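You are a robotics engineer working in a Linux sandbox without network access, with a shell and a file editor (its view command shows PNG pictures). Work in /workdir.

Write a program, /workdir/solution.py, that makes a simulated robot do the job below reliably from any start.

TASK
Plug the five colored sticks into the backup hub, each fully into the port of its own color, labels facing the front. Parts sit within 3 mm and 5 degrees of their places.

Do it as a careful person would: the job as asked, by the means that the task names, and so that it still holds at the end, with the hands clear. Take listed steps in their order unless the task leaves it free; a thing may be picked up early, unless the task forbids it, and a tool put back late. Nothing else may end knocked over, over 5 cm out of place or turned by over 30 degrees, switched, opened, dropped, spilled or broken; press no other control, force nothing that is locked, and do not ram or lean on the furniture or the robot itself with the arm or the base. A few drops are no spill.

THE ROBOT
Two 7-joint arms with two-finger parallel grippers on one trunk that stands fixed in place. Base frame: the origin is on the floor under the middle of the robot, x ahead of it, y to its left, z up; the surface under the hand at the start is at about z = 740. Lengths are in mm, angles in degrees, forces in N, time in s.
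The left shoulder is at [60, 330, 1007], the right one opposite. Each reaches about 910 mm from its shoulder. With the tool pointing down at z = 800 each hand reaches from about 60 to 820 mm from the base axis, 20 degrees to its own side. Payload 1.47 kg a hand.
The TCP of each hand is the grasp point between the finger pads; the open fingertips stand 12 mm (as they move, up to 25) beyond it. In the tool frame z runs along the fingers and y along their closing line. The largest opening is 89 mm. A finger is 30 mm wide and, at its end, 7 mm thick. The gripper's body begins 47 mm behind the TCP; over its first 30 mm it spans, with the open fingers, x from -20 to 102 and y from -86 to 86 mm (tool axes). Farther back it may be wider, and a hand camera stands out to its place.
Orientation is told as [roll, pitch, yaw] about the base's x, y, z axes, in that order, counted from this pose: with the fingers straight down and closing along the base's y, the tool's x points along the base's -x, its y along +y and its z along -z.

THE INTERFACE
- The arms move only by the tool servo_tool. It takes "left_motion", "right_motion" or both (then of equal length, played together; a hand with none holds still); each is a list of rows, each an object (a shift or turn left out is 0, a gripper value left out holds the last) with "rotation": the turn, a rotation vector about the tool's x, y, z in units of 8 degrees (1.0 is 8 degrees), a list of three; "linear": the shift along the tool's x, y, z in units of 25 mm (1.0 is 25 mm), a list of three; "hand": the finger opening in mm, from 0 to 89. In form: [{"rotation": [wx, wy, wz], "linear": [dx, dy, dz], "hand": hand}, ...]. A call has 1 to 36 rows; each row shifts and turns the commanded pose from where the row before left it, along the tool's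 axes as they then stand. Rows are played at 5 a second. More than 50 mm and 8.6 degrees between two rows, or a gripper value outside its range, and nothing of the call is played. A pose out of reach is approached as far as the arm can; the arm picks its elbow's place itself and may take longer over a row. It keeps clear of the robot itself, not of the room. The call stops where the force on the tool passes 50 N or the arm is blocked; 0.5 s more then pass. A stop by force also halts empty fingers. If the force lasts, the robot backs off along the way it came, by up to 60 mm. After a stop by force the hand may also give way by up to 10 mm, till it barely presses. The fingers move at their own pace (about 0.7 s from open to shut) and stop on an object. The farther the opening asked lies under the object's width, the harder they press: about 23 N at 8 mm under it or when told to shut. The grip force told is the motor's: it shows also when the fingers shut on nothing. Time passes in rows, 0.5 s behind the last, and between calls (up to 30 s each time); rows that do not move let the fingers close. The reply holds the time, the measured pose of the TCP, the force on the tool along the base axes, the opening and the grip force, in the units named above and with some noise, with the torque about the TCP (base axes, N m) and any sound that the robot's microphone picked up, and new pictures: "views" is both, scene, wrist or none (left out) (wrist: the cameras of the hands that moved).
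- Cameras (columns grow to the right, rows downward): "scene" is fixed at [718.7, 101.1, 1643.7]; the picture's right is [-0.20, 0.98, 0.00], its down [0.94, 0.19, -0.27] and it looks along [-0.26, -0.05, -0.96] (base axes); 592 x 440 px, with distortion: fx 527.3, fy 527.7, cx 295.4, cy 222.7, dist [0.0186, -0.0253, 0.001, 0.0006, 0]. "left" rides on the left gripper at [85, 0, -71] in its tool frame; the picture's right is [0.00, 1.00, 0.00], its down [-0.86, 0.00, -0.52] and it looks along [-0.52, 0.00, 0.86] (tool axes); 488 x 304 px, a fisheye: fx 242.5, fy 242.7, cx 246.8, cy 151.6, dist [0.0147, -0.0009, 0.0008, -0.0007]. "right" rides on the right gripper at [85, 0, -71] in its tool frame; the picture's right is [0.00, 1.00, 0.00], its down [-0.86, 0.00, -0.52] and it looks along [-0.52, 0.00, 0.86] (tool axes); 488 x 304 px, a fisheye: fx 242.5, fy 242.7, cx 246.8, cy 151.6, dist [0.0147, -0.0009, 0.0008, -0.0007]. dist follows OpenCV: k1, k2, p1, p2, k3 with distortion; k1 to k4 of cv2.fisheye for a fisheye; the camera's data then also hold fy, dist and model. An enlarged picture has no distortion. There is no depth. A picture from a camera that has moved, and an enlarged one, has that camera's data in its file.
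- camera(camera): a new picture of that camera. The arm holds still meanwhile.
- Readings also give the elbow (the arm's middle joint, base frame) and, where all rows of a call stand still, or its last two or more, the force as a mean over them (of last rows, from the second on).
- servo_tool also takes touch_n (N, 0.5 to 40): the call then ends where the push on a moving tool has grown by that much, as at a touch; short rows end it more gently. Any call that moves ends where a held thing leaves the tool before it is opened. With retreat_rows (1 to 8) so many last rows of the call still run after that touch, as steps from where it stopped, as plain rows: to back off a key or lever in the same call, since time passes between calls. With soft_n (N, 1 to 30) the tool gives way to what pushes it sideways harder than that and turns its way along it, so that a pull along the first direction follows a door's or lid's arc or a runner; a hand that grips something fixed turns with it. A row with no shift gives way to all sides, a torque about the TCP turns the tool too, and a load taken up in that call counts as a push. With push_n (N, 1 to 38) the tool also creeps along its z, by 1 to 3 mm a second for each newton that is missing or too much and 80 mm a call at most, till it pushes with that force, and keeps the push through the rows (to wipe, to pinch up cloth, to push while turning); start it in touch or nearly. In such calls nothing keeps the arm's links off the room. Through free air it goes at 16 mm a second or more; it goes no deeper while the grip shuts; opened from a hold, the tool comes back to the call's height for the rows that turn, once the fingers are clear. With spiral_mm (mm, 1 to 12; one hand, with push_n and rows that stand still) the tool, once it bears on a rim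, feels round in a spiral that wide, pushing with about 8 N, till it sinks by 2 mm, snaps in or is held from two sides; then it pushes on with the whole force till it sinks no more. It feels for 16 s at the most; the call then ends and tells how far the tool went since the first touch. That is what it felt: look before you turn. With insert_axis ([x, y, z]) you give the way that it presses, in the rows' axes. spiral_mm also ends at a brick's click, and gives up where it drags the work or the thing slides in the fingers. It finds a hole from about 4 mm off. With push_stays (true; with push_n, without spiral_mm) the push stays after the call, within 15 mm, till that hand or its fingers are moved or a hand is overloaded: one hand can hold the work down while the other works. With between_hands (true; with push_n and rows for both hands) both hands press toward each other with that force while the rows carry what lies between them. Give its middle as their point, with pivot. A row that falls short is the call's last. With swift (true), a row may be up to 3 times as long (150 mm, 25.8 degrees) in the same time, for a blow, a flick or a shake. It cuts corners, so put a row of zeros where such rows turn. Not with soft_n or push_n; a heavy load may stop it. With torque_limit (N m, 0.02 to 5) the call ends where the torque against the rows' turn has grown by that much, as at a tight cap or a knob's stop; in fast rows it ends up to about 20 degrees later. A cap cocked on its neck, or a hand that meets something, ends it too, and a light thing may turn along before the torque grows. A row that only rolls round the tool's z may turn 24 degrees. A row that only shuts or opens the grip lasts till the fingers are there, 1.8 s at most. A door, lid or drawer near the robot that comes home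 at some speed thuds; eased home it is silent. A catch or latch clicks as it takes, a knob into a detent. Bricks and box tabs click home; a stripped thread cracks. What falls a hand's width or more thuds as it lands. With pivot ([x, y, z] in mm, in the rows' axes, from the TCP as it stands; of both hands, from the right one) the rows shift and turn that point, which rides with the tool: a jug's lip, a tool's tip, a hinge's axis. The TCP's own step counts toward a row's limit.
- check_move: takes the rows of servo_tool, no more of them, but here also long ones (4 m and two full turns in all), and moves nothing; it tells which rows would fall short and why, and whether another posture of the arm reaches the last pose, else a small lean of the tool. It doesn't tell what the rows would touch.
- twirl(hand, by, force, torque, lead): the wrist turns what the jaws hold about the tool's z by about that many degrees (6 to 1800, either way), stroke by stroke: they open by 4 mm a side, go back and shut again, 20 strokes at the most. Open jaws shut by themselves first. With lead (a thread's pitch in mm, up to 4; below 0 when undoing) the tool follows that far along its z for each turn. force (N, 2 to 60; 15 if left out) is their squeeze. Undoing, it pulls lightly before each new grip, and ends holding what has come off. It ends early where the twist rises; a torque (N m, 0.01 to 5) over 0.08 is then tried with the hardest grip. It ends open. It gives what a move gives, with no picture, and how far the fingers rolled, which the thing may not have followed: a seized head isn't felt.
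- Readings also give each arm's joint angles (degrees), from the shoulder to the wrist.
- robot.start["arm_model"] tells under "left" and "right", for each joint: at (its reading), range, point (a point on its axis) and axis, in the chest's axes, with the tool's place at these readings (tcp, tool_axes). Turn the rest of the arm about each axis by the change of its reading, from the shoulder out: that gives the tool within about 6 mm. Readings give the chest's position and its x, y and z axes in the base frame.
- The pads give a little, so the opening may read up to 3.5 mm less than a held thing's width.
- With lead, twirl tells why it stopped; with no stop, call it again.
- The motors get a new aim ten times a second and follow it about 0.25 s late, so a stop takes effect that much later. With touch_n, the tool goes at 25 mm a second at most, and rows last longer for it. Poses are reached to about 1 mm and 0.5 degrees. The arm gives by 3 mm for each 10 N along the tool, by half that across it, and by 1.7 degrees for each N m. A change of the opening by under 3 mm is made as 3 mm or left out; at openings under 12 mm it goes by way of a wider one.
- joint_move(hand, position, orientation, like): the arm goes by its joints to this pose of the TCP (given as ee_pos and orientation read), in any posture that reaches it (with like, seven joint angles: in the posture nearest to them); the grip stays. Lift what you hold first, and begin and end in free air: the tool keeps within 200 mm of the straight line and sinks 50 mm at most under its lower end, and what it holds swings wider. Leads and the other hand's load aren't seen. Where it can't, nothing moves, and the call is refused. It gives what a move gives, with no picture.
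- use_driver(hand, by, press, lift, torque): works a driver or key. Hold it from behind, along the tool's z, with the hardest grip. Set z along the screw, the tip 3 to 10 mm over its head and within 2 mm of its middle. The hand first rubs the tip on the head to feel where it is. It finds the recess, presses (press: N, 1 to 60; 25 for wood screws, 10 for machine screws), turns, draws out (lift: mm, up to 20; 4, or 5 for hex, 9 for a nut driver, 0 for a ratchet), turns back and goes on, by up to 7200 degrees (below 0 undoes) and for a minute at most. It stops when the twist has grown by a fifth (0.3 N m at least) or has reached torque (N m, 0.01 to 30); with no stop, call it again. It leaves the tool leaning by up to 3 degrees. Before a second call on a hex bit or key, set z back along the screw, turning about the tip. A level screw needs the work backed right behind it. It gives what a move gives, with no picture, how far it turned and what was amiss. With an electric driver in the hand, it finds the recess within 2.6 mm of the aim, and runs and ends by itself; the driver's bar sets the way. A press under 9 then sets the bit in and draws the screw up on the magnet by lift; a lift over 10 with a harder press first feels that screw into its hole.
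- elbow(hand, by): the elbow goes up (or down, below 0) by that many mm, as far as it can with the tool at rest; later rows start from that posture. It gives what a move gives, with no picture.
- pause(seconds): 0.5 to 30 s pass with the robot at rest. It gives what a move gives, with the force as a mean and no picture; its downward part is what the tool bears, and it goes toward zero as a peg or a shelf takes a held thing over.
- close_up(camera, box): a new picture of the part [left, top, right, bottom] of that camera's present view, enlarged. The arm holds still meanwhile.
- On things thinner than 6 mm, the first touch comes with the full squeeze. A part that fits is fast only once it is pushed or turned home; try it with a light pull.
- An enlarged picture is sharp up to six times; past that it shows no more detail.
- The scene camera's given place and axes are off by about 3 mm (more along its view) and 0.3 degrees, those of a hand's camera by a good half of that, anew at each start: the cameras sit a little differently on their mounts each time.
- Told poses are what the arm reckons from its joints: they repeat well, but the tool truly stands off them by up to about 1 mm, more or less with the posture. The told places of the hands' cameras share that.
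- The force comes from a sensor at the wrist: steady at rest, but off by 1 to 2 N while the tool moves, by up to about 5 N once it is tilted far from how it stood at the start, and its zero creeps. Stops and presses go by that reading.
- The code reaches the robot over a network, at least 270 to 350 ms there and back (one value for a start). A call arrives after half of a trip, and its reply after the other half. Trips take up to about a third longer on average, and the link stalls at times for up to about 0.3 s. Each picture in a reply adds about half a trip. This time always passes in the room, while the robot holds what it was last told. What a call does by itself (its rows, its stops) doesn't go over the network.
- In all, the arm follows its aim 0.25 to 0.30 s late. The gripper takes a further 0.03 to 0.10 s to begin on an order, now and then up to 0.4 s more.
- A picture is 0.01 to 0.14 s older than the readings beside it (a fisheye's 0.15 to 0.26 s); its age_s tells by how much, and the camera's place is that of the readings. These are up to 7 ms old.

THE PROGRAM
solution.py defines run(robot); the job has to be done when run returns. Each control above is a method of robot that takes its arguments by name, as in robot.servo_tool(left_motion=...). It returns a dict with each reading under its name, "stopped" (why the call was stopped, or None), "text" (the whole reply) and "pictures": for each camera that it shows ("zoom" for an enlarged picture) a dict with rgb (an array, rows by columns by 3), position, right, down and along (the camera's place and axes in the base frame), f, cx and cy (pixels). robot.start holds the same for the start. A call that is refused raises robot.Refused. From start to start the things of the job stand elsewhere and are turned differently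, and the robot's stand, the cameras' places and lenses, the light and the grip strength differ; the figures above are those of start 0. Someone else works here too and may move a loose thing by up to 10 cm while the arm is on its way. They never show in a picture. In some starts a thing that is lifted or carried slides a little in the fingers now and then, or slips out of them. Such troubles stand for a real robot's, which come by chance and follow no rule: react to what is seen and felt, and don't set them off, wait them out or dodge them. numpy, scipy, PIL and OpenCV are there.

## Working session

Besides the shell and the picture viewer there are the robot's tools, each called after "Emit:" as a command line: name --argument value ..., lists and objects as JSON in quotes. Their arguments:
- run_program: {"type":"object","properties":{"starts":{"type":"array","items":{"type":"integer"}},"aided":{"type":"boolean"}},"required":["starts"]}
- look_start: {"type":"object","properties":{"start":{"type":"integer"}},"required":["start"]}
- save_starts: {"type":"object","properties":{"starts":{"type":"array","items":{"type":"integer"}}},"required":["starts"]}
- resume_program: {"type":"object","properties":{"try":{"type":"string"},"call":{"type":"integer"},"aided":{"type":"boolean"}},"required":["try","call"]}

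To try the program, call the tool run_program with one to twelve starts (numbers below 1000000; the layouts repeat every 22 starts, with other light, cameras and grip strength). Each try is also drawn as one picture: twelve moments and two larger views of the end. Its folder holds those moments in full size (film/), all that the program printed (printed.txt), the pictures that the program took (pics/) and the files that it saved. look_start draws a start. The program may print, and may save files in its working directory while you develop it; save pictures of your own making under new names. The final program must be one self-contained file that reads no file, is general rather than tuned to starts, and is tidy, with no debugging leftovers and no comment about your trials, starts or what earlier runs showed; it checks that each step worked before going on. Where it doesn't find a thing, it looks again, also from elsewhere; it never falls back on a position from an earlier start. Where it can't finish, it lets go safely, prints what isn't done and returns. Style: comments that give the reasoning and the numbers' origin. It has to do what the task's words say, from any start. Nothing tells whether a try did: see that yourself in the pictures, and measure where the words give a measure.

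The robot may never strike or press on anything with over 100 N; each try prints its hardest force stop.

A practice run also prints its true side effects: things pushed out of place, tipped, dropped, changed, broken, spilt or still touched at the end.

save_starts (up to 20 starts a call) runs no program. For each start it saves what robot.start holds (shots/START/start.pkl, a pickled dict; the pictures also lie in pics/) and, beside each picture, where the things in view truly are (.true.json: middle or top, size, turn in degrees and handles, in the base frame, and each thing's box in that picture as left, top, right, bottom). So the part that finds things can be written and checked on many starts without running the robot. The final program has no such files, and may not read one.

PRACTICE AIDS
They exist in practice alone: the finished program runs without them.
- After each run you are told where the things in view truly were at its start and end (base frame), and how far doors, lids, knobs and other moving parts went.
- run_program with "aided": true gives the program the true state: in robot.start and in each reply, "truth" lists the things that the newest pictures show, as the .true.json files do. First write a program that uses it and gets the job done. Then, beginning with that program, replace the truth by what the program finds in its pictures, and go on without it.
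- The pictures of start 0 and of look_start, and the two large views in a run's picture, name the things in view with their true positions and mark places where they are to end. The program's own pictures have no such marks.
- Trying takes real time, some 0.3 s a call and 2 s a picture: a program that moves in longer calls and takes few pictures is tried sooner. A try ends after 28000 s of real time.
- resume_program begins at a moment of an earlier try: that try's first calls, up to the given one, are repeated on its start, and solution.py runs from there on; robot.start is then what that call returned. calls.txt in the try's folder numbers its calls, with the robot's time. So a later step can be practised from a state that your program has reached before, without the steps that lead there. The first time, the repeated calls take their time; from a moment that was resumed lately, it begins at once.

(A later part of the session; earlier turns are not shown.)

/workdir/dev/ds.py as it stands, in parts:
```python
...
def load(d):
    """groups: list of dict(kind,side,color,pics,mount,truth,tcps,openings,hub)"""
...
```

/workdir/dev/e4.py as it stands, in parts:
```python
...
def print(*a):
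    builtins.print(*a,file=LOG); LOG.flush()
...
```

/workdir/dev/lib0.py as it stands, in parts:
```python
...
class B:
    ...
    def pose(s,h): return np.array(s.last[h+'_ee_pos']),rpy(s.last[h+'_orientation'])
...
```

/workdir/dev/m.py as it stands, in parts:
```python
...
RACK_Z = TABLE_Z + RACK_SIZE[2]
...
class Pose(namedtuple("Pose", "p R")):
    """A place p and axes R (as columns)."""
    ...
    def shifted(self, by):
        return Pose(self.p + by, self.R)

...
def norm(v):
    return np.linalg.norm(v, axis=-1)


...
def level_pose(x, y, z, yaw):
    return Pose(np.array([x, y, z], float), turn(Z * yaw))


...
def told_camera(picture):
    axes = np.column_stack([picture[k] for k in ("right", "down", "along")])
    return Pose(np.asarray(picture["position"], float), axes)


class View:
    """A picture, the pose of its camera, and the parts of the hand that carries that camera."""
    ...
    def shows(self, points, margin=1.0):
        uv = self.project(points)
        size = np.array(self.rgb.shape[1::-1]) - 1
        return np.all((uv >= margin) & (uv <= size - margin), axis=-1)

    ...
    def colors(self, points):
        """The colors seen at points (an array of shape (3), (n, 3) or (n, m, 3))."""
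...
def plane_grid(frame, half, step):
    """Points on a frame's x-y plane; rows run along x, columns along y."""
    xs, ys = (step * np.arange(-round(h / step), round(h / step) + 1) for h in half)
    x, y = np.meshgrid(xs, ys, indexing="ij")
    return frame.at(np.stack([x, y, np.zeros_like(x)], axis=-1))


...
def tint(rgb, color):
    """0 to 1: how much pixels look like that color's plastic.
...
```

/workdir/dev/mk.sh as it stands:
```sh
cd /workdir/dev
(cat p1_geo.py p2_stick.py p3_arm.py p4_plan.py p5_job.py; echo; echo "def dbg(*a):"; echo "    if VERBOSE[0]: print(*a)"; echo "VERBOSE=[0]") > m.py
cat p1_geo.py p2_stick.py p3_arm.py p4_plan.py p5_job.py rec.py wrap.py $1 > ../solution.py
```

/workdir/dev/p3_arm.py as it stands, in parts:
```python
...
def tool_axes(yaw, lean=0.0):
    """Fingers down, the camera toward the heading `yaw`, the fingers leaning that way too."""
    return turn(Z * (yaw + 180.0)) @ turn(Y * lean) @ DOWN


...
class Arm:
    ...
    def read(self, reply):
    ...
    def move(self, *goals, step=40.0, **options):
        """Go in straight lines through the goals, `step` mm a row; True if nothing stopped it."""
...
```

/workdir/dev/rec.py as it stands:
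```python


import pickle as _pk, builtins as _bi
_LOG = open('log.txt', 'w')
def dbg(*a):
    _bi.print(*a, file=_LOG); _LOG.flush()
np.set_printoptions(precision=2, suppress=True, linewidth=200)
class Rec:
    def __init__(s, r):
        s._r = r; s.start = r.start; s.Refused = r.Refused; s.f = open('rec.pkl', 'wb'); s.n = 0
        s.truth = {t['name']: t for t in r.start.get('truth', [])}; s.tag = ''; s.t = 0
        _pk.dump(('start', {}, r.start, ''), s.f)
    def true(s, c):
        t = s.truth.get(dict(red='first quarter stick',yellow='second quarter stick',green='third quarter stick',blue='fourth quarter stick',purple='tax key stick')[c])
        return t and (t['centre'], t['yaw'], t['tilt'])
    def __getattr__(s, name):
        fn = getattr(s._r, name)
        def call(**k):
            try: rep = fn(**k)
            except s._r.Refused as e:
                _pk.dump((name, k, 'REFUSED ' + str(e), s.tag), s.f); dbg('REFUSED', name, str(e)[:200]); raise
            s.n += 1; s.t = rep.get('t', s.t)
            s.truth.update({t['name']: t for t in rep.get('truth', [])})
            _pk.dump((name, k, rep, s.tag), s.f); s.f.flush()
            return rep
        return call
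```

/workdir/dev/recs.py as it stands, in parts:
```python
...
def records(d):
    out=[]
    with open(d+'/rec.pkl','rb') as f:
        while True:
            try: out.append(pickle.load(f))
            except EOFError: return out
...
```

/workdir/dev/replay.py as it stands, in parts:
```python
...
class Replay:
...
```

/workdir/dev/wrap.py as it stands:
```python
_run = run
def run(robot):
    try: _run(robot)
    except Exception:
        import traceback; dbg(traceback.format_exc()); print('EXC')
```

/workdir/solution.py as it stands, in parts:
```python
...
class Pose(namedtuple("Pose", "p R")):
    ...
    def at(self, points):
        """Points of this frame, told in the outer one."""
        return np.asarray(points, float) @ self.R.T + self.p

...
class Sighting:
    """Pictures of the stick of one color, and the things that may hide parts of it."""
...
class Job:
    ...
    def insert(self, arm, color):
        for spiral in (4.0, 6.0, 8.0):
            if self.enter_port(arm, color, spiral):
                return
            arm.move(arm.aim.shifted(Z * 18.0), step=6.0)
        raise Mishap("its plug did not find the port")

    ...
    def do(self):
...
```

```bash
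cd /workdir/dev; grep -v certain ../runs/016_start7/log.txt | cut -c1-200 | sed -n 1,200p
```

```text
  block hub [ 592.96 -100.73  776.  ] 0.1 0.63
   located hub 0.0 0.0
  block rack [ 746.   -104.88  764.  ] 0.1 0.91
   located rack 0.0 0.0
  cal left -90 [ 590.01 -101.15  776.  ] 4
  cal left 0 [ 591.1 -100.2  776. ] 10
  cal left 90 [590.35 -99.6  776.  ] 4
  mount left [-0.16  0.26  2.6 ] [-0.06  0.01  0.01] [ 590.19 -100.19  776.  ] -0.07 0.14
  cal right -90 [592.17 -98.36 776.  ] 5
  cal right 0 [587.55 -98.41 776.  ] 10
  cal right 90 [ 587.75 -103.1   776.  ] 5
  mount right [ 2.3  -1.45  1.09] [ 0.28 -0.02 -0.03] [ 589.84 -100.65  776.  ] 0.05 0.09
  rack [ 741.77 -104.67  764.  ] 0.1 0.88 from [ 746.   -104.88  764.  ]
  assign [4 0 6 2 3] [0.88 0.75 0.51 0.62 0.67] 0.09
  assign [0 1 2 3 4] [0.83 0.46 0.65 0.79 0.75] 0.0
plan red direct right w 12/22 tcp [ 0.  0. 16.] z [ 0.21 -0.   -0.98] span 610 t 65.0
  inspect right red [741.27 -64.21 780.51] d [-0.59 -1.14 -0.83] [-0.4  -0.27  0.05] truth ([741.0, -63.0, 781.0], 0.0, 0)
  grip right err [ 0.37  0.03 -0.01] trim [-0.51  0.2  -0.67] opening 11.9 12.0 [0.3 0.5 0.2]
FORCED 2 17 [702.3, -93.5, 877.2]
    STOP right [702.3 -93.5 877.2] 0.0 []
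MISHAP The red stick it slipped out of the fingers t 87.2
  block hub [ 592.95 -100.75  776.  ] 0.1 0.63
   located hub 0.0 0.0
  block rack [ 745.99 -104.88  764.  ] 0.1 0.91
   located rack 0.0 0.0
  search red [701.99 -93.31 764.  ] 4 [array([ 623., -183.,  787.]), array([ 639., -144.,  820.]), array([ 632., -183.,  804.])]
  identify red [ 623. -183.  787.] 4 [ 615.1  -189.    775.76] [ 0.41 -0.81  0.41] truth ([843.0, -55.0, 746.0], -91.0, 90)
  identify red [ 639. -144.  820.] 4 [ 613.45 -188.11  781.07] [-0.91  0.06  0.41] truth ([843.0, -55.0, 746.0], -91.0, 90)
  identify red [ 632. -183.  804.] 4 [ 623.32 -204.32  784.55] [-0.78 -0.27  0.57] truth ([843.0, -55.0, 746.0], -91.0, 90)
  search red [ 665.81 -102.66  764.  ] 4 [array([ 621., -184.,  787.]), array([ 628., -153.,  816.])]
  identify red [ 621. -184.  787.] 4 [ 627.18 -165.11  792.46] [-0.95 -0.13 -0.29] truth ([843.0, -55.0, 746.0], -91.0, 90)
  identify red [ 628. -153.  816.] 4 [ 610.19 -188.37  784.1 ] [-0.98  0.17  0.02] truth ([843.0, -55.0, 746.0], -91.0, 90)
  search red [ 665.81 -292.66  764.  ] 4 [array([ 620., -193.,  786.]), array([ 736., -117.,  791.]), array([ 755., -109.,  790.])]
  identify red [ 620. -193.  786.] 4 [ 621.25 -200.82  787.2 ] [-0.99 -0.04 -0.1 ] truth ([843.0, -55.0, 746.0], -91.0, 90)
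  identify red [ 736. -117.  791.] 4 [ 741.5  -105.72  790.64] [ 0.   -0.01 -1.  ] truth ([843.0, -55.0, 746.0], -91.0, 90)
MISHAP The red stick no grip gets at it t 242.0
  block hub [ 592.95 -100.72  776.  ] 0.1 0.62
   located hub 0.0 0.0
  block rack [ 745.99 -104.88  764.  ] 0.1 0.91
   located rack 0.0 0.0
  search red [ 741.53 -105.68  764.  ] 4 [array([ 622., -182.,  790.]), array([835., -59., 756.]), array([845., -59., 753.])]
  identify red [ 622. -182.  790.] 4 [ 606.67 -210.49  795.84] [-0.85 -0.28 -0.45] truth ([843.0, -55.0, 746.0], -91.0, 90)
  identify red [835. -59. 756.] 3 [843.62 -56.25 745.71] [0.01 1.   0.01] truth ([843.0, -55.0, 746.0], -91.0, 90)
plan red lift right w 20/30 tcp [ 0.   24.85 14.34] z [ 0.   -0.87 -0.5 ] span 632 t 293.2
  inspect right red [843.26 -56.82 745.84] d [-0.36 -0.57  0.06] [0.14 0.01 1.87] truth ([843.0, -55.0, 746.0], -91.0, 90)
  grip right err [0.4  0.38 0.09] trim [-1.48  1.45 -0.55] opening 20.0 20.0 [ 0.6 -0.5  0.2]
FORCED 6 24 [679.3, -37.2, 861.4]
    STOP right [679.3 -37.2 861.4] 0.0 []
MISHAP The red stick it slipped out of the fingers t 327.8
  block hub [592.95 -99.58 776.  ] 0.1 0.63
   located hub 1.1 0.0
  block rack [ 745.99 -104.88  764.  ] 0.1 0.91
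   located rack 0.0 0.0
  search red [688.61 -37.51 764.  ] 4 [array([748., -57., 782.]), array([ 622., -182.,  788.]), array([742., -49., 799.])]
  identify red [748. -57. 782.] 4 [752.94 -53.01 769.96] [-0.01 -1.    0.01] truth ([753.0, -53.0, 770.0], 168.0, 90)
plan red lift right w 20/30 tcp [  0.   -23.85   6.39] z [ 0.    0.97 -0.26] span 632 t 358.6
  inspect right red [753.38 -52.79 770.2 ] d [0.47 0.21 0.21] [ 0.4  -0.29 -2.5 ] truth ([753.0, -53.0, 770.0], 168.0, 90)
  REPLAN
plan red lift right w 20/30 tcp [  0.   -24.85  14.34] z [ 0.    0.87 -0.5 ] span 614 t 380.7
  inspect right red [753.34 -52.8  769.16] d [-0.05 -0.01 -1.14] [  -0.05   -1.46 -177.9 ] truth ([753.0, -53.0, 770.0], 168.0, 90)
  REPLAN
plan red lift right w 20/30 tcp [ 0.   25.9  14.19] z [ 0.   -0.97 -0.26] span 629 t 392.3
  inspect right red [753.46 -52.74 770.26] d [0.16 0.06 1.12] [0.39 0.36 1.58] truth ([753.0, -53.0, 770.0], 168.0, 90)
  grip right err [0.29 0.33 0.1 ] trim [0. 0. 0.] opening 20.0 20.0 [-0.3 -0.3 -0.4]
  block hub [ 592.96 -100.68  776.  ] 0.1 0.63
   located hub 0.1 0.0
  block rack [ 745.98 -104.89  764.  ] 0.1 0.91
   located rack 0.0 0.0
  search red [397.46  -0.74 764.  ] 4 [array([400.,  -1., 755.]), array([265.,  75., 760.]), array([267., 168., 760.])]
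  identify red [400.  -1. 755.] 4 [405.66  -0.88 745.87] [-0.05 -1.    0.  ] truth ([405.0, 0.0, 746.0], 90.0, 90)
plan red pass right w 20/30 tcp [  0.   -24.69 -14.  ] z [0. 1. 0.] span 417 t 454.0
  inspect right red [405.41  -0.92 746.36] d [-0.25 -0.04  0.49] [-0.06  0.02 -2.48] truth ([405.0, 0.0, 746.0], 90.0, 90)
  grip right err [ 0.69 -0.32  0.36] trim [-1.09  0.58  0.06] opening 20.0 20.0 [0.2 0.  0.3]
  inspect left red [330.76  86.63 820.5 ] d [-0.54  0.52  0.24] [-0.01  0.53 -0.19] truth ([331.0, 87.0, 820.0], 0.0, 45)
  taking [ 0.  0. 26.] [ 0.31 -0.   -0.95]
  grip left err [ 0.48 -0.51  0.29] trim [ 0.87 -1.19  0.66] opening 11.9 12.0 [ 0.2 -1.3  0.4]
    STOP left [ 560.3 -152.1  863.8] 11.9 ['left hand out of reach, approached as far as the arm can: row 15 (row 15: joint 1 at its end (1 is at the shoulder); short by 11.0 mm and 3.0 degrees)']
MISHAP The red stick the left hand did not get to its place t 520.1
    STOP left [ 561.  -150.8  882.8] 11.9 ['left hand out of reach, approached as far as the arm can: row 4 (row 4: joint 1 at its end (1 is at the shoulder); short by 6.0 mm and 0.0 degrees)']
FORCED 4 13 [452.0, -55.5, 855.9]
    STOP left [452.  -55.5 855.9] 0.0 []
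MISHAP The red stick it slipped out of the fingers t 525.2
  block hub [ 592.95 -100.73  776.  ] 0.1 0.63
   located hub 0.0 0.0
  block rack [ 745.98 -104.89  764.  ] 0.1 0.91
   located rack 0.0 0.0
  search red [446.17 -54.65 764.  ] 4 [array([442., -56., 754.]), array([283., 127., 759.]), array([280.,  17., 759.])]
  identify red [442. -56. 754.] 4 [442.94 -57.91 745.96] [0.01 1.   0.01] truth ([443.0, -57.0, 746.0], -123.0, 90)
plan red pass left w 20/30 tcp [  0.    21.69 -14.  ] z [ 0. -1.  0.] span 477 t 559.3
  inspect left red [442.76 -57.28 746.13] d [-0.16  0.66  0.13] [ 0.04 -0.33 -0.21] truth ([443.0, -57.0, 746.0], -123.0, 90)
  grip left err [-0.02  0.39 -0.28] trim [-0.36  0.92 -1.78] opening 20.0 20.0 [-0.3 -0.3  0.4]
  inspect right red [389.8   91.99 821.71] d [-0.02 -1.65 -0.18] [-0.34  0.38  0.94] truth ([390.0, 93.0, 822.0], 0.0, 44)
  taking [ 0.  0. 30.] [ 0.1  -0.   -0.99]
  grip right err [-0.47 -0.16 -0.39] trim [-1.46  0.77  0.7 ] opening 11.9 12.0 [-2.2 -0.7 -2. ]
  port red marks 2 d [-0.85 -0.17  0.  ] err 0.08 tint 0.83 from [0.49 8.94 0.67]
    fingers red slid 0.0 n 15 mean 0.82
  touch err [0.33 0.51 0.57] [0.23 0.31] depth 3.6
    pressed 10.0 [ 583.5 -187.7  834.9] [-2.8 -1.4 10. ] False
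  feel depth 5.9 [ 1.3  0.4 -1.1]
    pressed 20.0 [ 584.6 -187.7  829.5] [-3.7 -2.  12.6] True
  SEAT right red depth 11.2 lateral (tool) [-0.42 -1.03] [1.8 0.  0.3] True
  inspect right red [ 583.3  -188.21  792.83] d [ 0.31  0.69 -0.17] [-0.73 -0.76 -0.63] truth ([584.0, -188.0, 794.0], -91.0, 1)
plan yellow direct right w 12/22 tcp [ 0.  0. 16.] z [-0.1   0.   -0.99] span 589 t 648.6
  inspect right yellow [ 741.34 -231.91  781.31] d [-0.46 -0.48 -0.02] [ 0.01  0.55 -0.27] truth ([741.0, -231.0, 781.0], 180.0, 0)
  grip right err [-0.11 -0.01  0.3 ] trim [-0.13 -1.79 -1.54] opening 11.9 12.0 [0.7 0.  0.3]
  port yellow marks 2 d [ 1.15 -0.03  0.  ] err 0.05 tint 0.86 from [0.01 1.4  0.11]
    fingers yellow slid 0.3 n 15 mean 0.64
  touch err [-0.13  0.23 -0.49] [-0.43  0.13] depth 2.6
    pressed 10.0 [ 584.  -145.   820.4] [-5.5 -1.   9. ] False
  feel depth 5.8 [-2.1  1.   0.8]
    pressed 20.0 [ 584.3 -144.9  814.8] [-10.   -2.3  17.1] True
  SEAT right yellow depth 11.3 lateral (tool) [-0.06 -0.23] [-2.7  0.9  1.5] True
  inspect right yellow [ 584.52 -144.52  793.33] d [0.14 0.31 0.33] [-0.43  0.22  0.54] truth ([584.0, -144.0, 794.0], -89.0, 0)
plan green direct right w 12/22 tcp [ 0.  0. 16.] z [-0.31  0.   -0.95] span 626 t 701.9
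  inspect right green [741.47  19.93 781.04] d [-0.37 -0.68 -0.51] [ 0.2   0.3  -0.26] truth ([741.0, 21.0, 781.0], -180.0, 0)
  grip right err [ 0.49 -0.05 -0.01] trim [-0.57  0.29 -0.66] opening 11.9 12.0 [0.6 0.  0.1]
  port green marks 2 d [ 0.02 -0.36  0.  ] err 0.08 tint 0.67 from [ 0.29 -9.91 -0.26]
    fingers green slid -0.2 n 15 mean 0.63
  touch err [-0.03  0.46 -0.26] [-0.53 -0.14] depth 2.1
    pressed 10.0 [ 583.8 -100.4  820.1] [-5.7 -2.   9.5] False
  feel depth 6.6 [-0.9 -0.4 -0.8]
    pressed 20.0 [ 583.9 -100.   815. ] [-9.4 -3.4 18.9] True
  SEAT right green depth 11.7 lateral (tool) [ 0.63 -0.52] [-0.5  2.4 -0.8] True
  inspect right green [ 584.71 -100.37  793.47] d [0.35 0.81 0.47] [ 0.28  0.33 -0.79] truth ([584.0, -100.0, 794.0], -89.0, 0)
plan blue direct right w 12/22 tcp [ 0.  0. 16.] z [ 0.1  -0.   -0.99] span 606 t 749.7
  inspect right blue [ 741.4  -148.14  780.92] d [-0.35 -0.98 -0.43] [-0.03 -0.42  0.03] truth ([741.0, -147.0, 781.0], 0.0, 0)
  grip right err [ 0.57  0.06 -0.22] trim [0.25 1.25 0.38] opening 11.9 12.0 [0.5 0.4 0.1]
  port blue marks 2 d [-0.29  0.97  0.  ] err 0.07 tint 0.81 from [ 0.07 -0.84 -0.48]
    fingers blue slid -0.4 n 15 mean 0.71
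  touch err [0.36 0.3  0.22] [0.36 0.3 ] depth 2.9
    pressed 10.0 [584.2 -56.6 821.1] [-3.2 -2.1  8.6] False
  feel depth 5.7 [ 0.4 -0.2  0.9]
    pressed 20.0 [584.4 -56.6 815.1] [-6.7 -4.  15.5] True
  SEAT right blue depth 11.7 lateral (tool) [-0.2  -0.66] [ 0.  -0.1  1.2] True
  inspect right blue [583.75 -56.15 793.28] d [0.23 0.12 0.28] [-0.23 -0.18 -0.16] truth ([584.0, -56.0, 794.0], -90.0, 0)
plan purple direct right w 12/22 tcp [ 0.  0. 16.] z [-0.21  0.   -0.98] span 595 t 796.2
  inspect right purple [ 741.38 -106.32  781.25] d [-0.38 -1.11  0.39] [ 0.72  0.1  -0.65] truth ([741.0, -105.0, 781.0], 180.0, 0)
  grip right err [-0.22 -0.34 -0.3 ] trim [0. 0. 0.] opening 11.9 12.0 [ 0.5 -0.1  0.1]
  port purple marks 2 d [ 0.87 -0.64  0.  ] err 0.01 tint 0.76 from [ -0.14 -10.57  -0.15]
    fingers purple slid -0.2 n 15 mean 0.72
  touch err [0.3  0.37 1.15] [-0.3   0.77] depth 4.2
    pressed 10.0 [584.6 -12.3 820.6] [-5.  -3.5 10.1] False
  feel depth 6.2 [-1.  -0.8  1.6]
    pressed 20.0 [584.5 -12.5 815.4] [-8.2 -5.7 18.6] True
  SEAT right purple depth 11.4 lateral (tool) [ 0.66 -0.1 ] [-1.2 -0.6  2.7] True
  inspect right purple [585.18 -12.38 793.62] d [0.68 0.52 0.62] [-0.09 -0.06  0.  ] truth ([584.0, -12.0, 794.0], -90.0, 0)
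  block hub [593.   -99.37 776.  ] 0.1 0.63
   located hub 1.9 0.2
  block rack [ 745.91 -104.94  764.  ] 0.1 0.91
   located rack 0.1 0.0
  over red [-0.52 -1.32  0.66]
  over yellow [-0.26 -1.07  0.43]
  over green [-0.34 -0.93  0.29]
  over blue [-0.35 -0.23  0.75]
  over purple [-0.32  0.16  0.61]
END [] 882.0
```

```bash
cd /workdir; for s in 5 10; do echo == $s; grep -v "certain\|block\|located" runs/016_start$s/log.txt | grep -B5 -A6 "did not shut" | cut -c1-200; done; sed -n 262,275p runs/016_start3/calls.txt | cut -c1-200; ls runs/016_start3 runs/016_start3/pics | head -20; cat dev/replay.py dev/recs.py dev/sheet.py
```

```text
== 5
  search red [632.96  55.69 764.  ] 4 [array([670.,  51., 759.]), array([621.,  16., 788.]), array([693.,  53., 820.])]
  identify red [670.  51. 759.] 4 [671.    54.98 751.71] [-1.    0.01  0.01] truth ([670.0, 56.0, 750.0], -178.0, 90)
plan red lift left w 57/67 tcp [-14.73   0.    -6.  ] z [1. 0. 0.] span 594 t 126.3
  inspect left red [670.72  54.93 750.5 ] d [-0.29 -0.04 -1.33] [ 0.01  0.5  -0.23] truth ([670.0, 56.0, 750.0], -178.0, 90)
  grip left err [ 0.48 -0.05 -0.22] trim [-0.38  1.13  0.38] opening 0.0 57.0 [-0.2  0.  -0.6]
MISHAP The red stick the fingers did not shut on it t 153.5
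  search red [669.71  49.02 764.  ] 4 [array([661., -27., 759.]), array([624.,  13., 789.]), array([628.,   5., 799.])]
  identify red [661. -27. 759.] 4 [661.84 -23.34 749.72] [-1.    0.   -0.01] truth ([660.0, -23.0, 750.0], -100.0, 90)
plan red lift right w 12/22 tcp [-17.91   0.    14.  ] z [1. 0. 0.] span 588 t 188.3
  inspect right red [661.35 -23.75 748.89] d [-0.58 -0.4  -0.69] [ 0.9  -0.92 -5.66] truth ([660.0, -23.0, 750.0], -100.0, 90)
  REPLAN
plan red lift right w 12/22 tcp [-22.25   0.    13.21] z [ 0.97  0.   -0.26] span 577 t 206.2
== 10
  search red [428.9  -23.62 764.  ] 4 [array([459., -22., 754.]), array([292.,   9., 814.]), array([293., -47., 815.])]
  identify red [459. -22. 754.] 4 [460.5  -23.49 746.06] [0.01 1.   0.01] truth ([460.0, -23.0, 746.0], -168.0, 90)
plan red lift right w 20/30 tcp [ 0.   21.69  7.  ] z [ 0. -1.  0.] span 434 t 188.5
  inspect right red [460.28 -23.36 746.56] d [-0.25  0.12  0.43] [-0.04  0.16  0.39] truth ([460.0, -23.0, 746.0], -168.0, 90)
  grip right err [-0.31 -0.1  -0.35] trim [ 1.27 -0.13  0.05] opening 0.0 20.0 [ 0.  -0.3 -0.1]
MISHAP The red stick the fingers did not shut on it t 222.6
  search red [459.07 -17.49 764.  ] 4 [array([424.,  39., 753.]), array([422.,  49., 750.]), array([308.,  12., 820.])]
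  identify red [424.  39. 753.] 4 [422.18  39.03 745.83] [ 0.01  1.   -0.01] truth ([423.0, 40.0, 746.0], -168.0, 90)
plan red pass left w 20/30 tcp [  0.    21.69 -14.  ] z [ 0. -1.  0.] span 395 t 256.3
  inspect left red [421.95  39.88 745.65] d [-0.26  0.85 -0.09] [-0.38  0.21  0.28] truth ([423.0, 40.0, 746.0], -168.0, 90)
  grip left err [ 0.31  0.24 -0.32] trim [-0.83  0.05  1.28] opening 20.0 20.0 [ 0.1 -0.2  0. ]
  inspect right red [389.94 -87.01 819.6 ] d [-0.05 -0.92  0.09] [-0.47  0.51  0.61] truth ([391.0, -86.0, 820.0], 0.0, 45)
262 542.9 s servo_tool
263 543.3 s close_up
264 545.5 s servo_tool
265 545.9 s close_up
266 548.5 s servo_tool
267 550.2 s servo_tool
268 551.7 s servo_tool
269 554.9 s servo_tool
270 556.5 s servo_tool
271 557.9 s servo_tool
272 559.7 s servo_tool
273 563.7 s servo_tool
274 567.8 s servo_tool
275 568.2 s close_up
runs/016_start3:
calls.txt
film
film.png
log.txt
pics
printed.txt
rec.pkl
solution.py

runs/016_start3/pics:
000_left.json
000_left.png
000_right.json
000_right.png
000_scene.json
000_scene.png
007_scene.json
007_scene.png
009_left.json
import pickle
from recs import records
class Done(Exception): pass
class Replay:
    class Refused(Exception): pass
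    def __init__(s,d):
        s.R=records('/workdir/runs/'+d); s.start=s.R[0][2]; s.i=0; s.t=0; s.truth={}
    def true(s,c): return None
    def __getattr__(s,name):
        def call(**k):
            s.i+=1
            if s.i>=len(s.R): raise Done()
            n,kk,rep,_=s.R[s.i]
            assert n==name,(s.i,n,name)
            if isinstance(rep,str): raise s.Refused(rep)
            s.t=rep.get('t',s.t); return rep
        return call
import pickle
def records(d):
    out=[]
    with open(d+'/rec.pkl','rb') as f:
        while True:
            try: out.append(pickle.load(f))
            except EOFError: return out
def pics(d,tag):
    return [(r[3],next(iter(r[2]['pictures'].values())),r[2]) for r in records(d) if r[3].startswith(tag) and r[0] in('camera','close_up')]
import sys,numpy as np
from PIL import Image,ImageDraw
def sheet(files,out,cols=3,scale=1.0,crop=None):
    ims=[Image.open(f).convert('RGB') if isinstance(f,str) else Image.fromarray(f) for f in files]
    if crop: ims=[i.crop(crop) for i in ims]
    ims=[i.resize((int(i.width*scale),int(i.height*scale)),Image.BICUBIC) for i in ims]
    w=max(i.width for i in ims);h=max(i.height for i in ims)
    S=Image.new('RGB',(w*min(cols,len(ims)),h*((len(ims)+cols-1)//cols)))
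    for k,i in enumerate(ims):
        if isinstance(files[k],str): ImageDraw.Draw(i).text((3,3),files[k].split('/')[-1],fill=(255,255,0))
        S.paste(i,((k%cols)*w,(k//cols)*h))
    S.save(out)
if __name__=='__main__':
    sheet(sys.argv[4:],sys.argv[1],int(sys.argv[2]),float(sys.argv[3]))
```

```bash
cd /workdir/dev; cat > x_elbow.py <<'E'

def run(robot):
    a = Arm(robot, "right") if 'right' in robot.start.get('pictures', {}) else None
    def show(tag, r):
        print(tag, r['t'], r['right_ee_pos'], r['right_orientation'], r['right_joint angles'], r['right_elbow'], r['right_opening'], r['stopped'], [l for l in r['text'].split('\n') if 'elbow' in l and 'right_elbow' not in l][:2])
    show('start', robot.start)
    r = robot.elbow(hand='right', by=300); show('up300', r)
    print(r['text'][:400])
    try:
        r = robot.elbow(hand='right', by=300); show('again', r); print(r['text'][:300])
    except robot.Refused as e: print('REF', e)
    robot.start['pictures'] = robot.camera(camera='right')['pictures']
    a = Arm(robot, 'right'); a.read(r); a.aim = a.tcp
    a.move(a.aim.shifted(Z * 40), Pose(np.array([584., 40, 890]), tool_axes(90., 6.)), step=25.)
    print(a.joints, a.tcp.p)
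    a.move(Pose(np.array([626., 42, 900]), tool_axes(90., 6.)), step=25.)
    print(a.joints, a.tcp.p)
E
sh mk.sh x_elbow.py
```

```text
(no output)
```

Emit:
resume_program --try "016_start3" --call 273 --aided true

```text
start 3: the program ran to its end; ended at 574 s after 5 calls; force stops 0; side effects: hub stick q3 is still touched; picture: runs/017_start3/film.png
truly, at the start (base frame, mm): first quarter stick middle [737.0, 96.0, 781.0], turned -3.0 degrees; second quarter stick middle [727.0, -72.0, 781.0], turned 177.0 degrees; third quarter stick middle [741.0, 180.0, 781.0], turned 177.0 degrees; fourth quarter stick middle [732.0, 12.0, 781.0], turned -3.0 degrees; tax key stick middle [734.0, 54.0, 781.0], turned 177.0 degrees; backup hub middle [590.0, 50.0, 758.0], turned 90.0 degrees; old white stick middle [730.0, -30.0, 781.0], turned -3.0 degrees; old black stick middle [739.0, 138.0, 781.0], turned -3.0 degrees; stick rack middle [734.0, 54.0, 752.0], turned 87.0 degrees
truly, at the end (base frame, mm): first quarter stick middle [584.0, -38.0, 793.0], turned -91.0 degrees; second quarter stick middle [437.0, -24.0, 746.0], turned -10.0 degrees; third quarter stick middle [626.0, 42.0, 865.0], turned -90.0 degrees; fourth quarter stick middle [732.0, 12.0, 781.0], turned -3.0 degrees; tax key stick middle [734.0, 54.0, 781.0], turned 177.0 degrees; backup hub middle [590.0, 50.0, 758.0], turned 90.0 degrees; old white stick middle [730.0, -30.0, 781.0], turned -3.0 degrees; stick rack middle [734.0, 54.0, 752.0], turned 87.0 degrees; old black stick middle [739.0, 137.0, 781.0], turned -3.0 degrees
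start 563.8 [388.9, -112.5, 848.4] [-44.4, 3.7, 175.6] [91.2, -23.5, -70.2, 156.6, 61.0, 19.5, -35.1] [110.9, -429.0, 1283.1] 11.9 None ['left_elbow: [7.0, 495.9, 1248.1]']
up300 565.3 [388.5, -112.3, 848.4] [-44.9, 3.8, 175.5] [81.0, -15.2, -60.4, 155.3, 71.5, 27.4, -42.2] [97.1, -388.0, 1297.0] 11.9 None ['left_elbow: [7.0, 495.9, 1248.1]']
t: 565.3
left_ee_pos: [399.7, 330.1, 1000.1]
left_orientation: [0.4, -0.2, -179.9]
left_ft_force: [0.2, 0.0, -0.3]
left_ft_torque: [-0.01, 0.02, 0.01]
left_opening: 29.9
left_finger_force: 0.0
left_joint angles: [-120.4, 42.2, 133.3, 134.9, -29.5, 78.7, 27.9]
left_elbow: [7.0, 495.9, 1248.1]
right_ee_pos: [388.5, -112.3, 848.4]
right_orientation: [-44.9, 3.8, 175.5]
right_ft_force: [-0.1, 0.7, 0.1
again 566.9 [388.6, -112.4, 848.2] [-44.7, 3.8, 175.5] [59.8, -9.4, -39.7, 154.7, 76.7, 33.8, -44.8] [85.1, -354.0, 1303.0] 11.9 None ['left_elbow: [7.0, 495.9, 1248.1]']
t: 566.9
left_ee_pos: [399.7, 330.0, 1000.0]
left_orientation: [0.4, -0.2, -179.9]
left_ft_force: [0.3, -0.5, -0.3]
left_ft_torque: [0.08, 0.04, 0.01]
left_opening: 29.9
left_finger_force: 0.0
left_joint angles: [-120.4, 42.2, 133.3, 134.9, -29.5, 78.7, 27.9]
left_elbow: [7.0, 495.9, 1248.1]
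right_e
[55.0, 38.4, -29.9, 81.4, 26.5, 63.3, -70.5] [584.1  39.5 889.9]
[48.3, 46.4, -28.1, 65.7, 27.0, 70.5, -70.1] [626.   41.7 899.6]
```

```bash
cd /workdir/dev; ls ../runs/016_start3/pics | sed -n 1,400p | grep -v json | tr '\n' ' '; python3 sheet.py /tmp/a.png 3 1.0 ../runs/016_start3/pics/000_scene.png $(ls ../runs/016_start3/pics/*_right.png | awk -F/ '{n=substr($NF,1,3)+0; if(n>=388 && n<=398) print}')
```

```text
000_left.png 000_right.png 000_scene.png 007_scene.png 009_left.png 012_left.png 015_left.png 017_left.png 020_left.png 023_left.png 025_left.png 029_right.png 032_right.png 034_right.png 037_right.png 039_right.png 042_right.png 044_right.png 048_zoom.png 051_zoom.png 061_zoom.png 062_zoom.png 078_zoom.png 080_zoom.png 084_zoom.png 088_zoom.png 102_scene.png 104_right.png 106_right.png 109_right.png 111_right.png 113_zoom.png 116_zoom.png 118_zoom.png 120_zoom.png 123_zoom.png 125_zoom.png 139_scene.png 141_right.png 143_right.png 145_right.png 148_right.png 151_zoom.png 153_zoom.png 156_zoom.png 158_zoom.png 161_zoom.png 163_zoom.png 176_scene.png 178_right.png 180_right.png 182_right.png 184_right.png 189_zoom.png 191_zoom.png 198_scene.png 201_left.png 203_left.png 205_left.png 207_left.png 210_zoom.png 212_zoom.png 214_zoom.png 216_zoom.png 218_zoom.png 221_zoom.png 233_scene.png 235_left.png 237_left.png 239_left.png 241_left.png 243_zoom.png 245_zoom.png 248_zoom.png 250_zoom.png 254_zoom.png 256_zoom.png 270_scene.png 272_right.png 274_right.png 276_right.png 278_right.png 281_zoom.png 283_zoom.png 286_zoom.png 288_zoom.png 292_zoom.png 295_zoom.png 304_zoom.png 306_zoom.png 317_zoom.png 318_zoom.png 334_scene.png 338_left.png 340_left.png 342_left.png 344_left.png 346_zoom.png 348_zoom.png 350_zoom.png 352_zoom.png 356_zoom.png 358_zoom.png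 367_zoom.png 368_zoom.png 380_zoom.png 382_zoom.png 387_zoom.png 389_zoom.png 397_zoom.png 398_zoom.png 411_zoom.png 413_zoom.png 415_scene.png 417_zoom.png 419_zoom.png 421_zoom.png 423_zoom.png 426_zoom.png 428_zoom.png 430_zoom.png 432_zoom.png 434_scene.png 436_right.png 438_right.png 440_right.png 442_right.png 444_zoom.png 446_zoom.png 449_scene.png 451_zoom.png 453_zoom.png 455_zoom.png 458_scene.png 461_right.png 463_right.png 465_right.png 467_right.png 469_zoom.png 471_zoom.png 474_scene.png 476_zoom.png 478_zoom.png 480_zoom.png 
```

View /tmp/a.png

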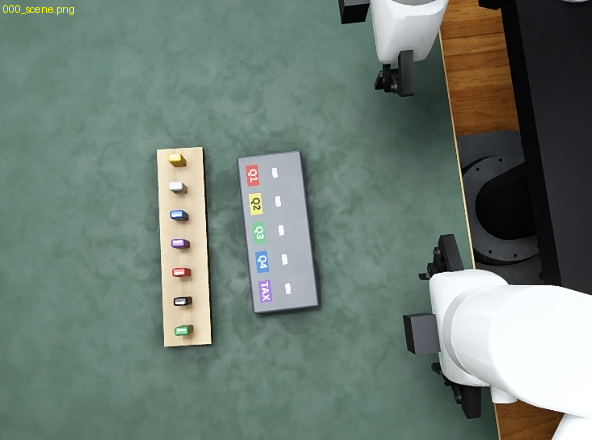

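```bash
cd /workdir/dev; P=../runs/016_start3/pics; python3 sheet.py /tmp/a.png 3 1.0 $P/434_scene.png $P/436_right.png $P/438_right.png $P/440_right.png $P/442_right.png $P/444_zoom.png
```

```text
(no output)
```

View /tmp/a.png

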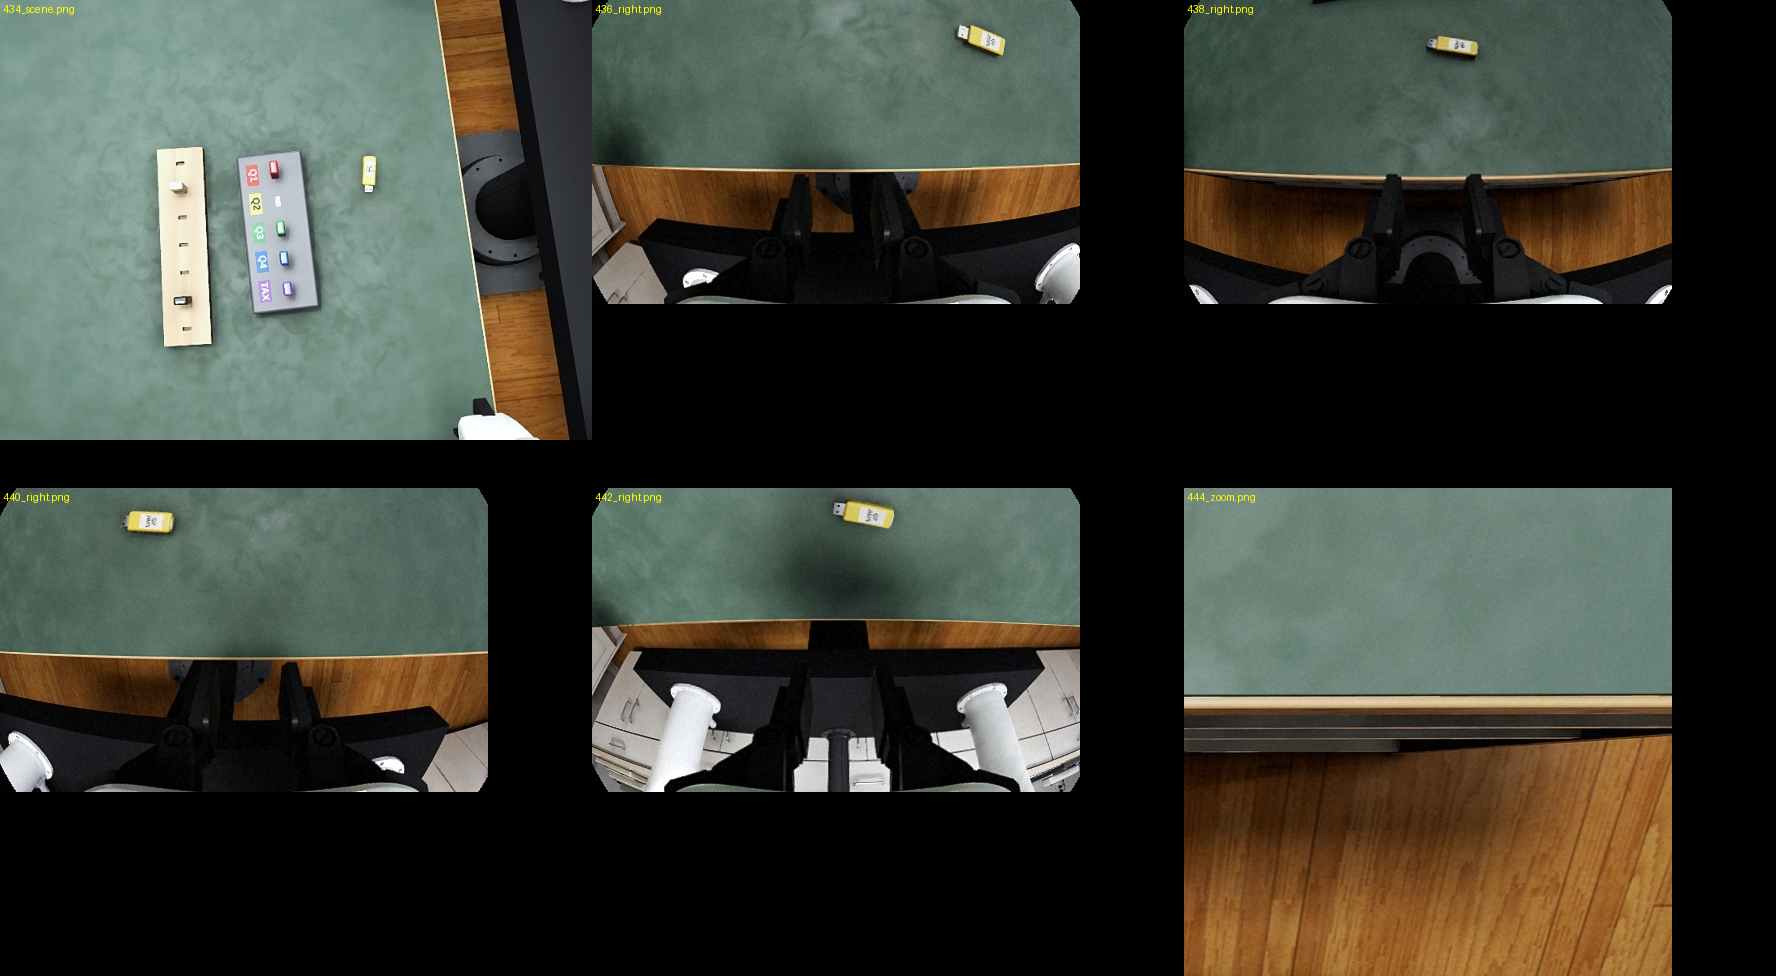

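```bash
cd /workdir/dev; sh mk.sh; cat > t20.py <<'E'
import glob,os,pickle,numpy as np
from recs import records
out=[]
NAMES=dict(red='first quarter stick',yellow='second quarter stick',green='third quarter stick',blue='fourth quarter stick',purple='tax key stick')
for d in sorted(glob.glob('../runs/*')):
    if not os.path.exists(d+'/rec.pkl'): continue
    try: R=records(d)
    except Exception as e: print(d,e); continue
    sc=[r[2] for r in R[1:] if r[0]=='camera' and isinstance(r[2],dict) and 'scene' in r[2]['pictures'] and 'truth' in r[2]]
    if len(sc)<2: continue
    t0={t['name']:t for t in sc[0]['truth']}
    for s in sc[1:]:
        t={t['name']:t for t in s['truth']}
        for c,n in NAMES.items():
            if n in t and n in t0 and np.linalg.norm(np.subtract(t[n]['centre'],t0[n]['centre']))>10:
                out.append((os.path.basename(d),s['t'],c,sc[0]['pictures']['scene'],s['pictures']['scene'],t[n],s['truth']))
print(len(out), sum(o[5]['tilt']>10 for o in out))
pickle.dump(out,open('/tmp/scenepairs.pkl','wb'))
E
python3 t20.py; cat > t21.py <<'E'
import pickle,numpy as np
from m import *
from scipy.ndimage import maximum_filter
np.set_printoptions(precision=2,suppress=True,linewidth=200)
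D=pickle.load(open('/tmp/scenepairs.pkl','rb'))
points = plane_grid(level_pose(620, 0, RACK_Z, 0), (400, 450), 2.0)
seen=set()
for run,t,c,a,b,tr,_ in D:
    key=(run,c,tuple(np.round(np.array(tr['centre'])/5)))
    if key in seen or tr['tilt']<10: continue
    seen.add(key)
    A,B=View(a,told_camera(a)),View(b,told_camera(b))
    old,new=(tint(v.colors(points),c)*v.shows(points) for v in (A,B))
    gain=np.maximum(new-maximum_filter(old,3),0)
    dens=gaussian_filter(gain,5.0)
    res=[]
    for k in range(3):
        i=np.unravel_index(np.argmax(dens),dens.shape); near=norm(points-points[i])<42
        p=np.average(points[near],axis=0,weights=gain[near]+1e-9)
        res.append('%.3f@%3.0f'%(dens[i],norm((p-tr['centre'])[:2]))); dens[near]=0
    print(run,t,c,tr['centre'],tr['tilt'],*res)
E
python3 t21.py
```

```text
Traceback (most recent call last):
  File "/workdir/dev/t20.py", line 16, in <module>
    out.append((os.path.basename(d),s['t'],c,sc[0]['pictures']['scene'],s['pictures']['scene'],t[n],s['truth']))
                                    ~^^^^^
KeyError: 't'
Traceback (most recent call last):
  File "/workdir/dev/t21.py", line 5, in <module>
    D=pickle.load(open('/tmp/scenepairs.pkl','rb'))
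                  ~~~~^^^^^^^^^^^^^^^^^^^^^^^^^^^^
FileNotFoundError: [Errno 2] No such file or directory: '/tmp/scenepairs.pkl'
```

```bash
cd /workdir/dev; sed -i "s/s\['t'\]/s.get('t',0)/" t20.py; python3 t20.py; python3 t21.py
```

```text
248 91
010_start0 0 blue [584.0, 118.0, 786.0] 90 0.329@  7 0.028@ 18 0.020@119
010_start0 0 purple [636.0, 235.0, 750.0] 90 0.436@  8 0.016@452 0.015@ 19
010_start5 0 blue [612.0, 75.0, 786.0] 90 0.048@  4 0.005@ 62 0.002@  3
010_start8 0 purple [508.0, 43.0, 782.0] 90 0.410@  9 0.146@ 17 0.050@305
011_start0 0 red [574.0, -28.0, 782.0] 90 0.840@498 0.445@488 0.347@531
011_start0 0 yellow [604.0, -5.0, 782.0] 90 0.799@565 0.710@538 0.555@501
011_start0 0 green [672.0, 135.0, 746.0] 90 0.009@ 18 0.001@104 0.001@680
011_start0 0 purple [669.0, 101.0, 746.0] 90 0.088@  5 0.039@  4 0.015@443
011_start2 0 red [823.0, 129.0, 750.0] 90 0.781@628 0.486@824 0.049@625
011_start2 0 yellow [524.0, 3.0, 782.0] 90 0.677@446 0.604@533 0.113@ 15
011_start2 0 green [621.0, 182.0, 746.0] 90 0.199@  4 0.078@ 14 0.051@389
011_start2 0 blue [621.0, -16.0, 746.0] 90 0.187@  5 0.042@  7 0.004@  6
011_start2 0 purple [613.0, 92.0, 746.0] 90 0.173@  3 0.074@ 10 0.010@392
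011_start29 0 red [680.0, -160.0, 746.0] 90 0.410@ 12 0.044@477 0.029@  4
011_start29 0 yellow [579.0, -156.0, 782.0] 90 0.417@402 0.057@  3 0.010@401
011_start29 0 purple [743.0, -123.0, 783.0] 43 0.672@ 22 0.028@532 0.021@510
011_start3 0 red [604.0, -16.0, 782.0] 90 0.232@  5 0.122@  4 0.028@479
011_start3 0 yellow [661.0, -6.0, 746.0] 90 0.158@ 15 0.099@505 0.037@  5
011_start3 0 green [620.0, 119.0, 786.0] 90 0.047@ 10 0.004@ 21 0.002@366
011_start3 0 blue [565.0, 84.0, 782.0] 90 0.170@  7 0.068@  6 0.004@ 71
011_start3 0 purple [686.0, 66.0, 746.0] 90 0.185@  1 0.046@  8 0.005@111
011_start4 0 red [712.0, 70.0, 770.0] 90 0.439@  0 0.156@ 15 0.140@ 22
011_start4 0 yellow [659.0, -4.0, 746.0] 90 0.124@ 10 0.044@  5 0.024@114
011_start4 0 green [603.0, 103.0, 782.0] 90 0.040@  5 0.006@  7 0.000@138
011_start4 0 blue [582.0, 50.0, 782.0] 90 0.238@  7 0.110@  9 0.074@ 98
011_start4 0 purple [679.0, 96.0, 746.0] 90 0.409@  3 0.137@ 11 0.005@ 10
011_start5 0 red [651.0, 71.0, 768.0] 14 0.860@495 0.743@655 0.526@471
011_start5 0 yellow [667.0, 88.0, 750.0] 90 0.736@677 0.654@654 0.607@497
011_start5 0 green [710.0, 244.0, 770.0] 90 0.017@ 23 0.008@418 0.005@753
011_start5 0 blue [395.0, -332.0, 981.0] 22 0.003@524 0.001@397 0.000@514
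011_start5 0 purple [564.0, 182.0, 782.0] 90 0.088@  9 0.047@ 19 0.005@ 19
011_start7 0 red [664.0, -89.0, 750.0] 90 0.455@ 11 0.086@  1 0.010@ 23
011_start7 0 yellow [679.0, -144.0, 746.0] 90 0.212@  8 0.086@ 16 0.026@ 82
011_start7 0 green [672.0, -21.0, 746.0] 90 0.242@  3 0.006@508 0.004@ 12
011_start7 0 blue [584.0, -83.0, 782.0] 90 0.157@  4 0.094@  6 0.005@ 92
011_start7 0 purple [669.0, -87.0, 770.0] 90 0.458@  2 0.020@ 11 0.015@ 15
011_start9 0 red [681.0, -162.0, 750.0] 90 0.496@479 0.387@722 0.343@469
011_start9 0 yellow [651.0, -282.0, 746.0] 90 0.678@809 0.539@417 0.500@407
011_start9 0 green [724.0, 5.0, 784.0] 46 0.524@  7 0.016@573 0.011@567
011_start9 0 blue [866.0, -142.0, 746.0] 90 0.002@655 0.001@403 0.001@624
011_start9 0 purple [527.0, 127.0, 750.0] 90 0.492@ 12 0.028@336 0.017@  1
014_start12 0 purple [484.0, 81.0, 746.0] 90 0.384@  7 0.087@  8 0.002@217
014_start12 0 purple [342.0, -1.0, 746.0] 90 0.382@  2 0.115@  9 0.002@  8
014_start8 0 red [617.0, -108.0, 750.0] 90 0.283@  5 0.012@478 0.011@ 17
014_start8 0 red [330.0, 1.0, 750.0] 90 0.535@  6 0.035@ 17 0.015@202
014_start8 0 red [424.0, 48.0, 746.0] 90 0.435@  6 0.166@ 11 0.010@196
014_start8 0 red [410.0, 11.0, 746.0] 90 0.429@  6 0.165@ 12 0.016@244
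014_start8 0 red [425.0, -74.0, 746.0] 90 0.419@  3 0.145@ 11 0.016@317
014_start8 0 blue [533.0, 28.0, 786.0] 90 0.367@ 15 0.041@  5 0.013@310
014_start8 0 blue [324.0, 66.0, 746.0] 90 0.719@  3 0.025@ 12 0.020@ 13
016_start10 0 red [554.0, -65.0, 782.0] 90 0.267@ 12 0.148@ 21 0.039@339
016_start10 0 red [460.0, -23.0, 746.0] 90 0.406@  4 0.146@ 12 0.028@234
016_start10 0 red [423.0, 40.0, 746.0] 90 0.434@  4 0.160@  9 0.024@370
016_start10 0 red [454.0, -47.0, 746.0] 90 0.720@  8 0.027@242 0.025@329
016_start2 0 red [619.0, 106.0, 746.0] 90 0.261@  7 0.128@ 15 0.016@389
016_start2 0 red [384.0, 0.0, 746.0] 90 0.411@  6 0.225@ 13 0.014@180
016_start2 0 red [463.0, 15.0, 746.0] 90 0.412@  3 0.159@  9 0.010@402
016_start2 0 red [361.0, 34.0, 746.0] 90 0.474@  3 0.161@  9 0.009@171
016_start3 0 yellow [597.0, 12.0, 786.0] 90 0.128@  6 0.060@ 11 0.006@171
016_start3 0 yellow [436.0, -22.0, 746.0] 90 0.160@  9 0.027@  5 0.006@329
016_start3 0 green [729.0, 152.0, 791.0] 22 0.254@ 12 0.002@425 0.001@352
016_start3 0 yellow [437.0, -24.0, 746.0] 90 0.134@ 10 0.031@  7 0.010@364
016_start3 0 green [405.0, 24.0, 746.0] 90 0.328@ 13 0.027@ 23 0.004@  3
016_start4 0 red [614.0, -159.0, 746.0] 90 0.395@  9 0.172@ 18 0.003@314
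016_start4 0 red [601.0, -146.0, 746.0] 90 0.407@  7 0.163@ 16 0.004@309
016_start4 0 red [450.0, -75.0, 746.0] 90 0.203@  6 0.073@ 14 0.003@ 11
016_start5 0 red [670.0, 56.0, 750.0] 90 0.347@  9 0.065@427 0.035@397
016_start5 0 red [660.0, -23.0, 750.0] 90 0.360@  8 0.068@425 0.065@430
016_start5 0 red [654.0, -24.0, 750.0] 90 0.370@  7 0.101@428 0.038@418
016_start5 0 red [407.0, 0.0, 750.0] 90 0.557@  4 0.059@184 0.037@461
016_start6 0 red [633.0, -23.0, 746.0] 90 0.325@  8 0.023@ 19 0.012@410
016_start6 0 red [402.0, -1.0, 746.0] 90 0.704@  7 0.022@  5 0.019@ 19
016_start6 0 red [404.0, -119.0, 746.0] 90 0.445@  0 0.157@  8 0.017@299
016_start6 0 red [373.0, -16.0, 746.0] 90 0.454@  2 0.158@ 10 0.010@248
016_start7 0 red [843.0, -55.0, 746.0] 90 0.422@  9 0.260@ 16 0.003@ 12
016_start7 0 red [753.0, -53.0, 770.0] 90 0.511@  7 0.224@ 11 0.003@  8
016_start7 0 red [405.0, 0.0, 746.0] 90 0.715@  5 0.027@  8 0.018@ 17
016_start7 0 red [443.0, -57.0, 746.0] 90 0.286@  5 0.139@  4 0.004@303
016_start9 0 red [663.0, -99.0, 746.0] 90 0.334@  9 0.065@ 19 0.025@430
016_start9 0 red [388.0, 2.0, 746.0] 90 0.739@ 13 0.255@443 0.223@411
016_start9 0 yellow [612.0, -162.0, 782.0] 90 0.131@  5 0.021@ 16 0.021@574
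016_start9 0 yellow [460.0, -114.0, 750.0] 90 0.302@  9 0.073@352 0.042@ 19
```

```bash
cd /workdir/dev; cat > t22.py <<'E'
# replay runs and keep every Sighting.certain call
import sys,os,pickle,numpy as np
sys.path.insert(0,'/workdir/dev')
from replay import Replay,Done
from multiprocessing import Pool
def one(d):
    os.makedirs('/tmp/rp/'+d,exist_ok=True); os.chdir('/tmp/rp/'+d)
    g={'__name__':'sol'}; exec(open('/workdir/runs/'+d+'/solution.py').read(),g)
    S=g['Sighting']; old=S.certain; out=[]; rp=Replay(d)
    NAMES=dict(red='first quarter stick',yellow='second quarter stick',green='third quarter stick',blue='fourth quarter stick',purple='tax key stick')
    def certain(self,stick):
        r=old(self,stick); tr={}
        for q in rp.R[:rp.i+1]:
            if isinstance(q[2],dict): tr.update({t['name']:t for t in q[2].get('truth',[])})
        t=tr[NAMES[self.color]]
        pl=lambda p:(p.p,p.R); bx=lambda bs:[(b.pose.p,b.pose.R,b.half) for b in bs]
        out.append(dict(run=d,t=rp.t,color=self.color,ok=r,err=float(np.linalg.norm(stick.at([0,0,-6])-t['centre'])),stick=pl(stick),blockers=bx(self.blockers),views=[(v.picture,pl(v.pose),bx(v.blockers)) for v in self.views],who=sys._getframe(1).f_code.co_name))
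        return r
    S.certain=certain
    try: g['Job'](rp).do()
    except Done: pass
    except AssertionError as e: print(d,'diverged',e)
    return out
if __name__=='__main__':
    ds=[d for d in sorted(os.listdir('/workdir/runs')) if d[:3] in('014','015','016')]
    with Pool(8) as p: res=sum(p.map(one,ds,1),[])
    print(len(res)); pickle.dump(res,open('/tmp/certs.pkl','wb'))
E
nproc; OMP_NUM_THREADS=1 timeout 560 python3 t22.py 2>&1 | tail -20
```

```text
2
```

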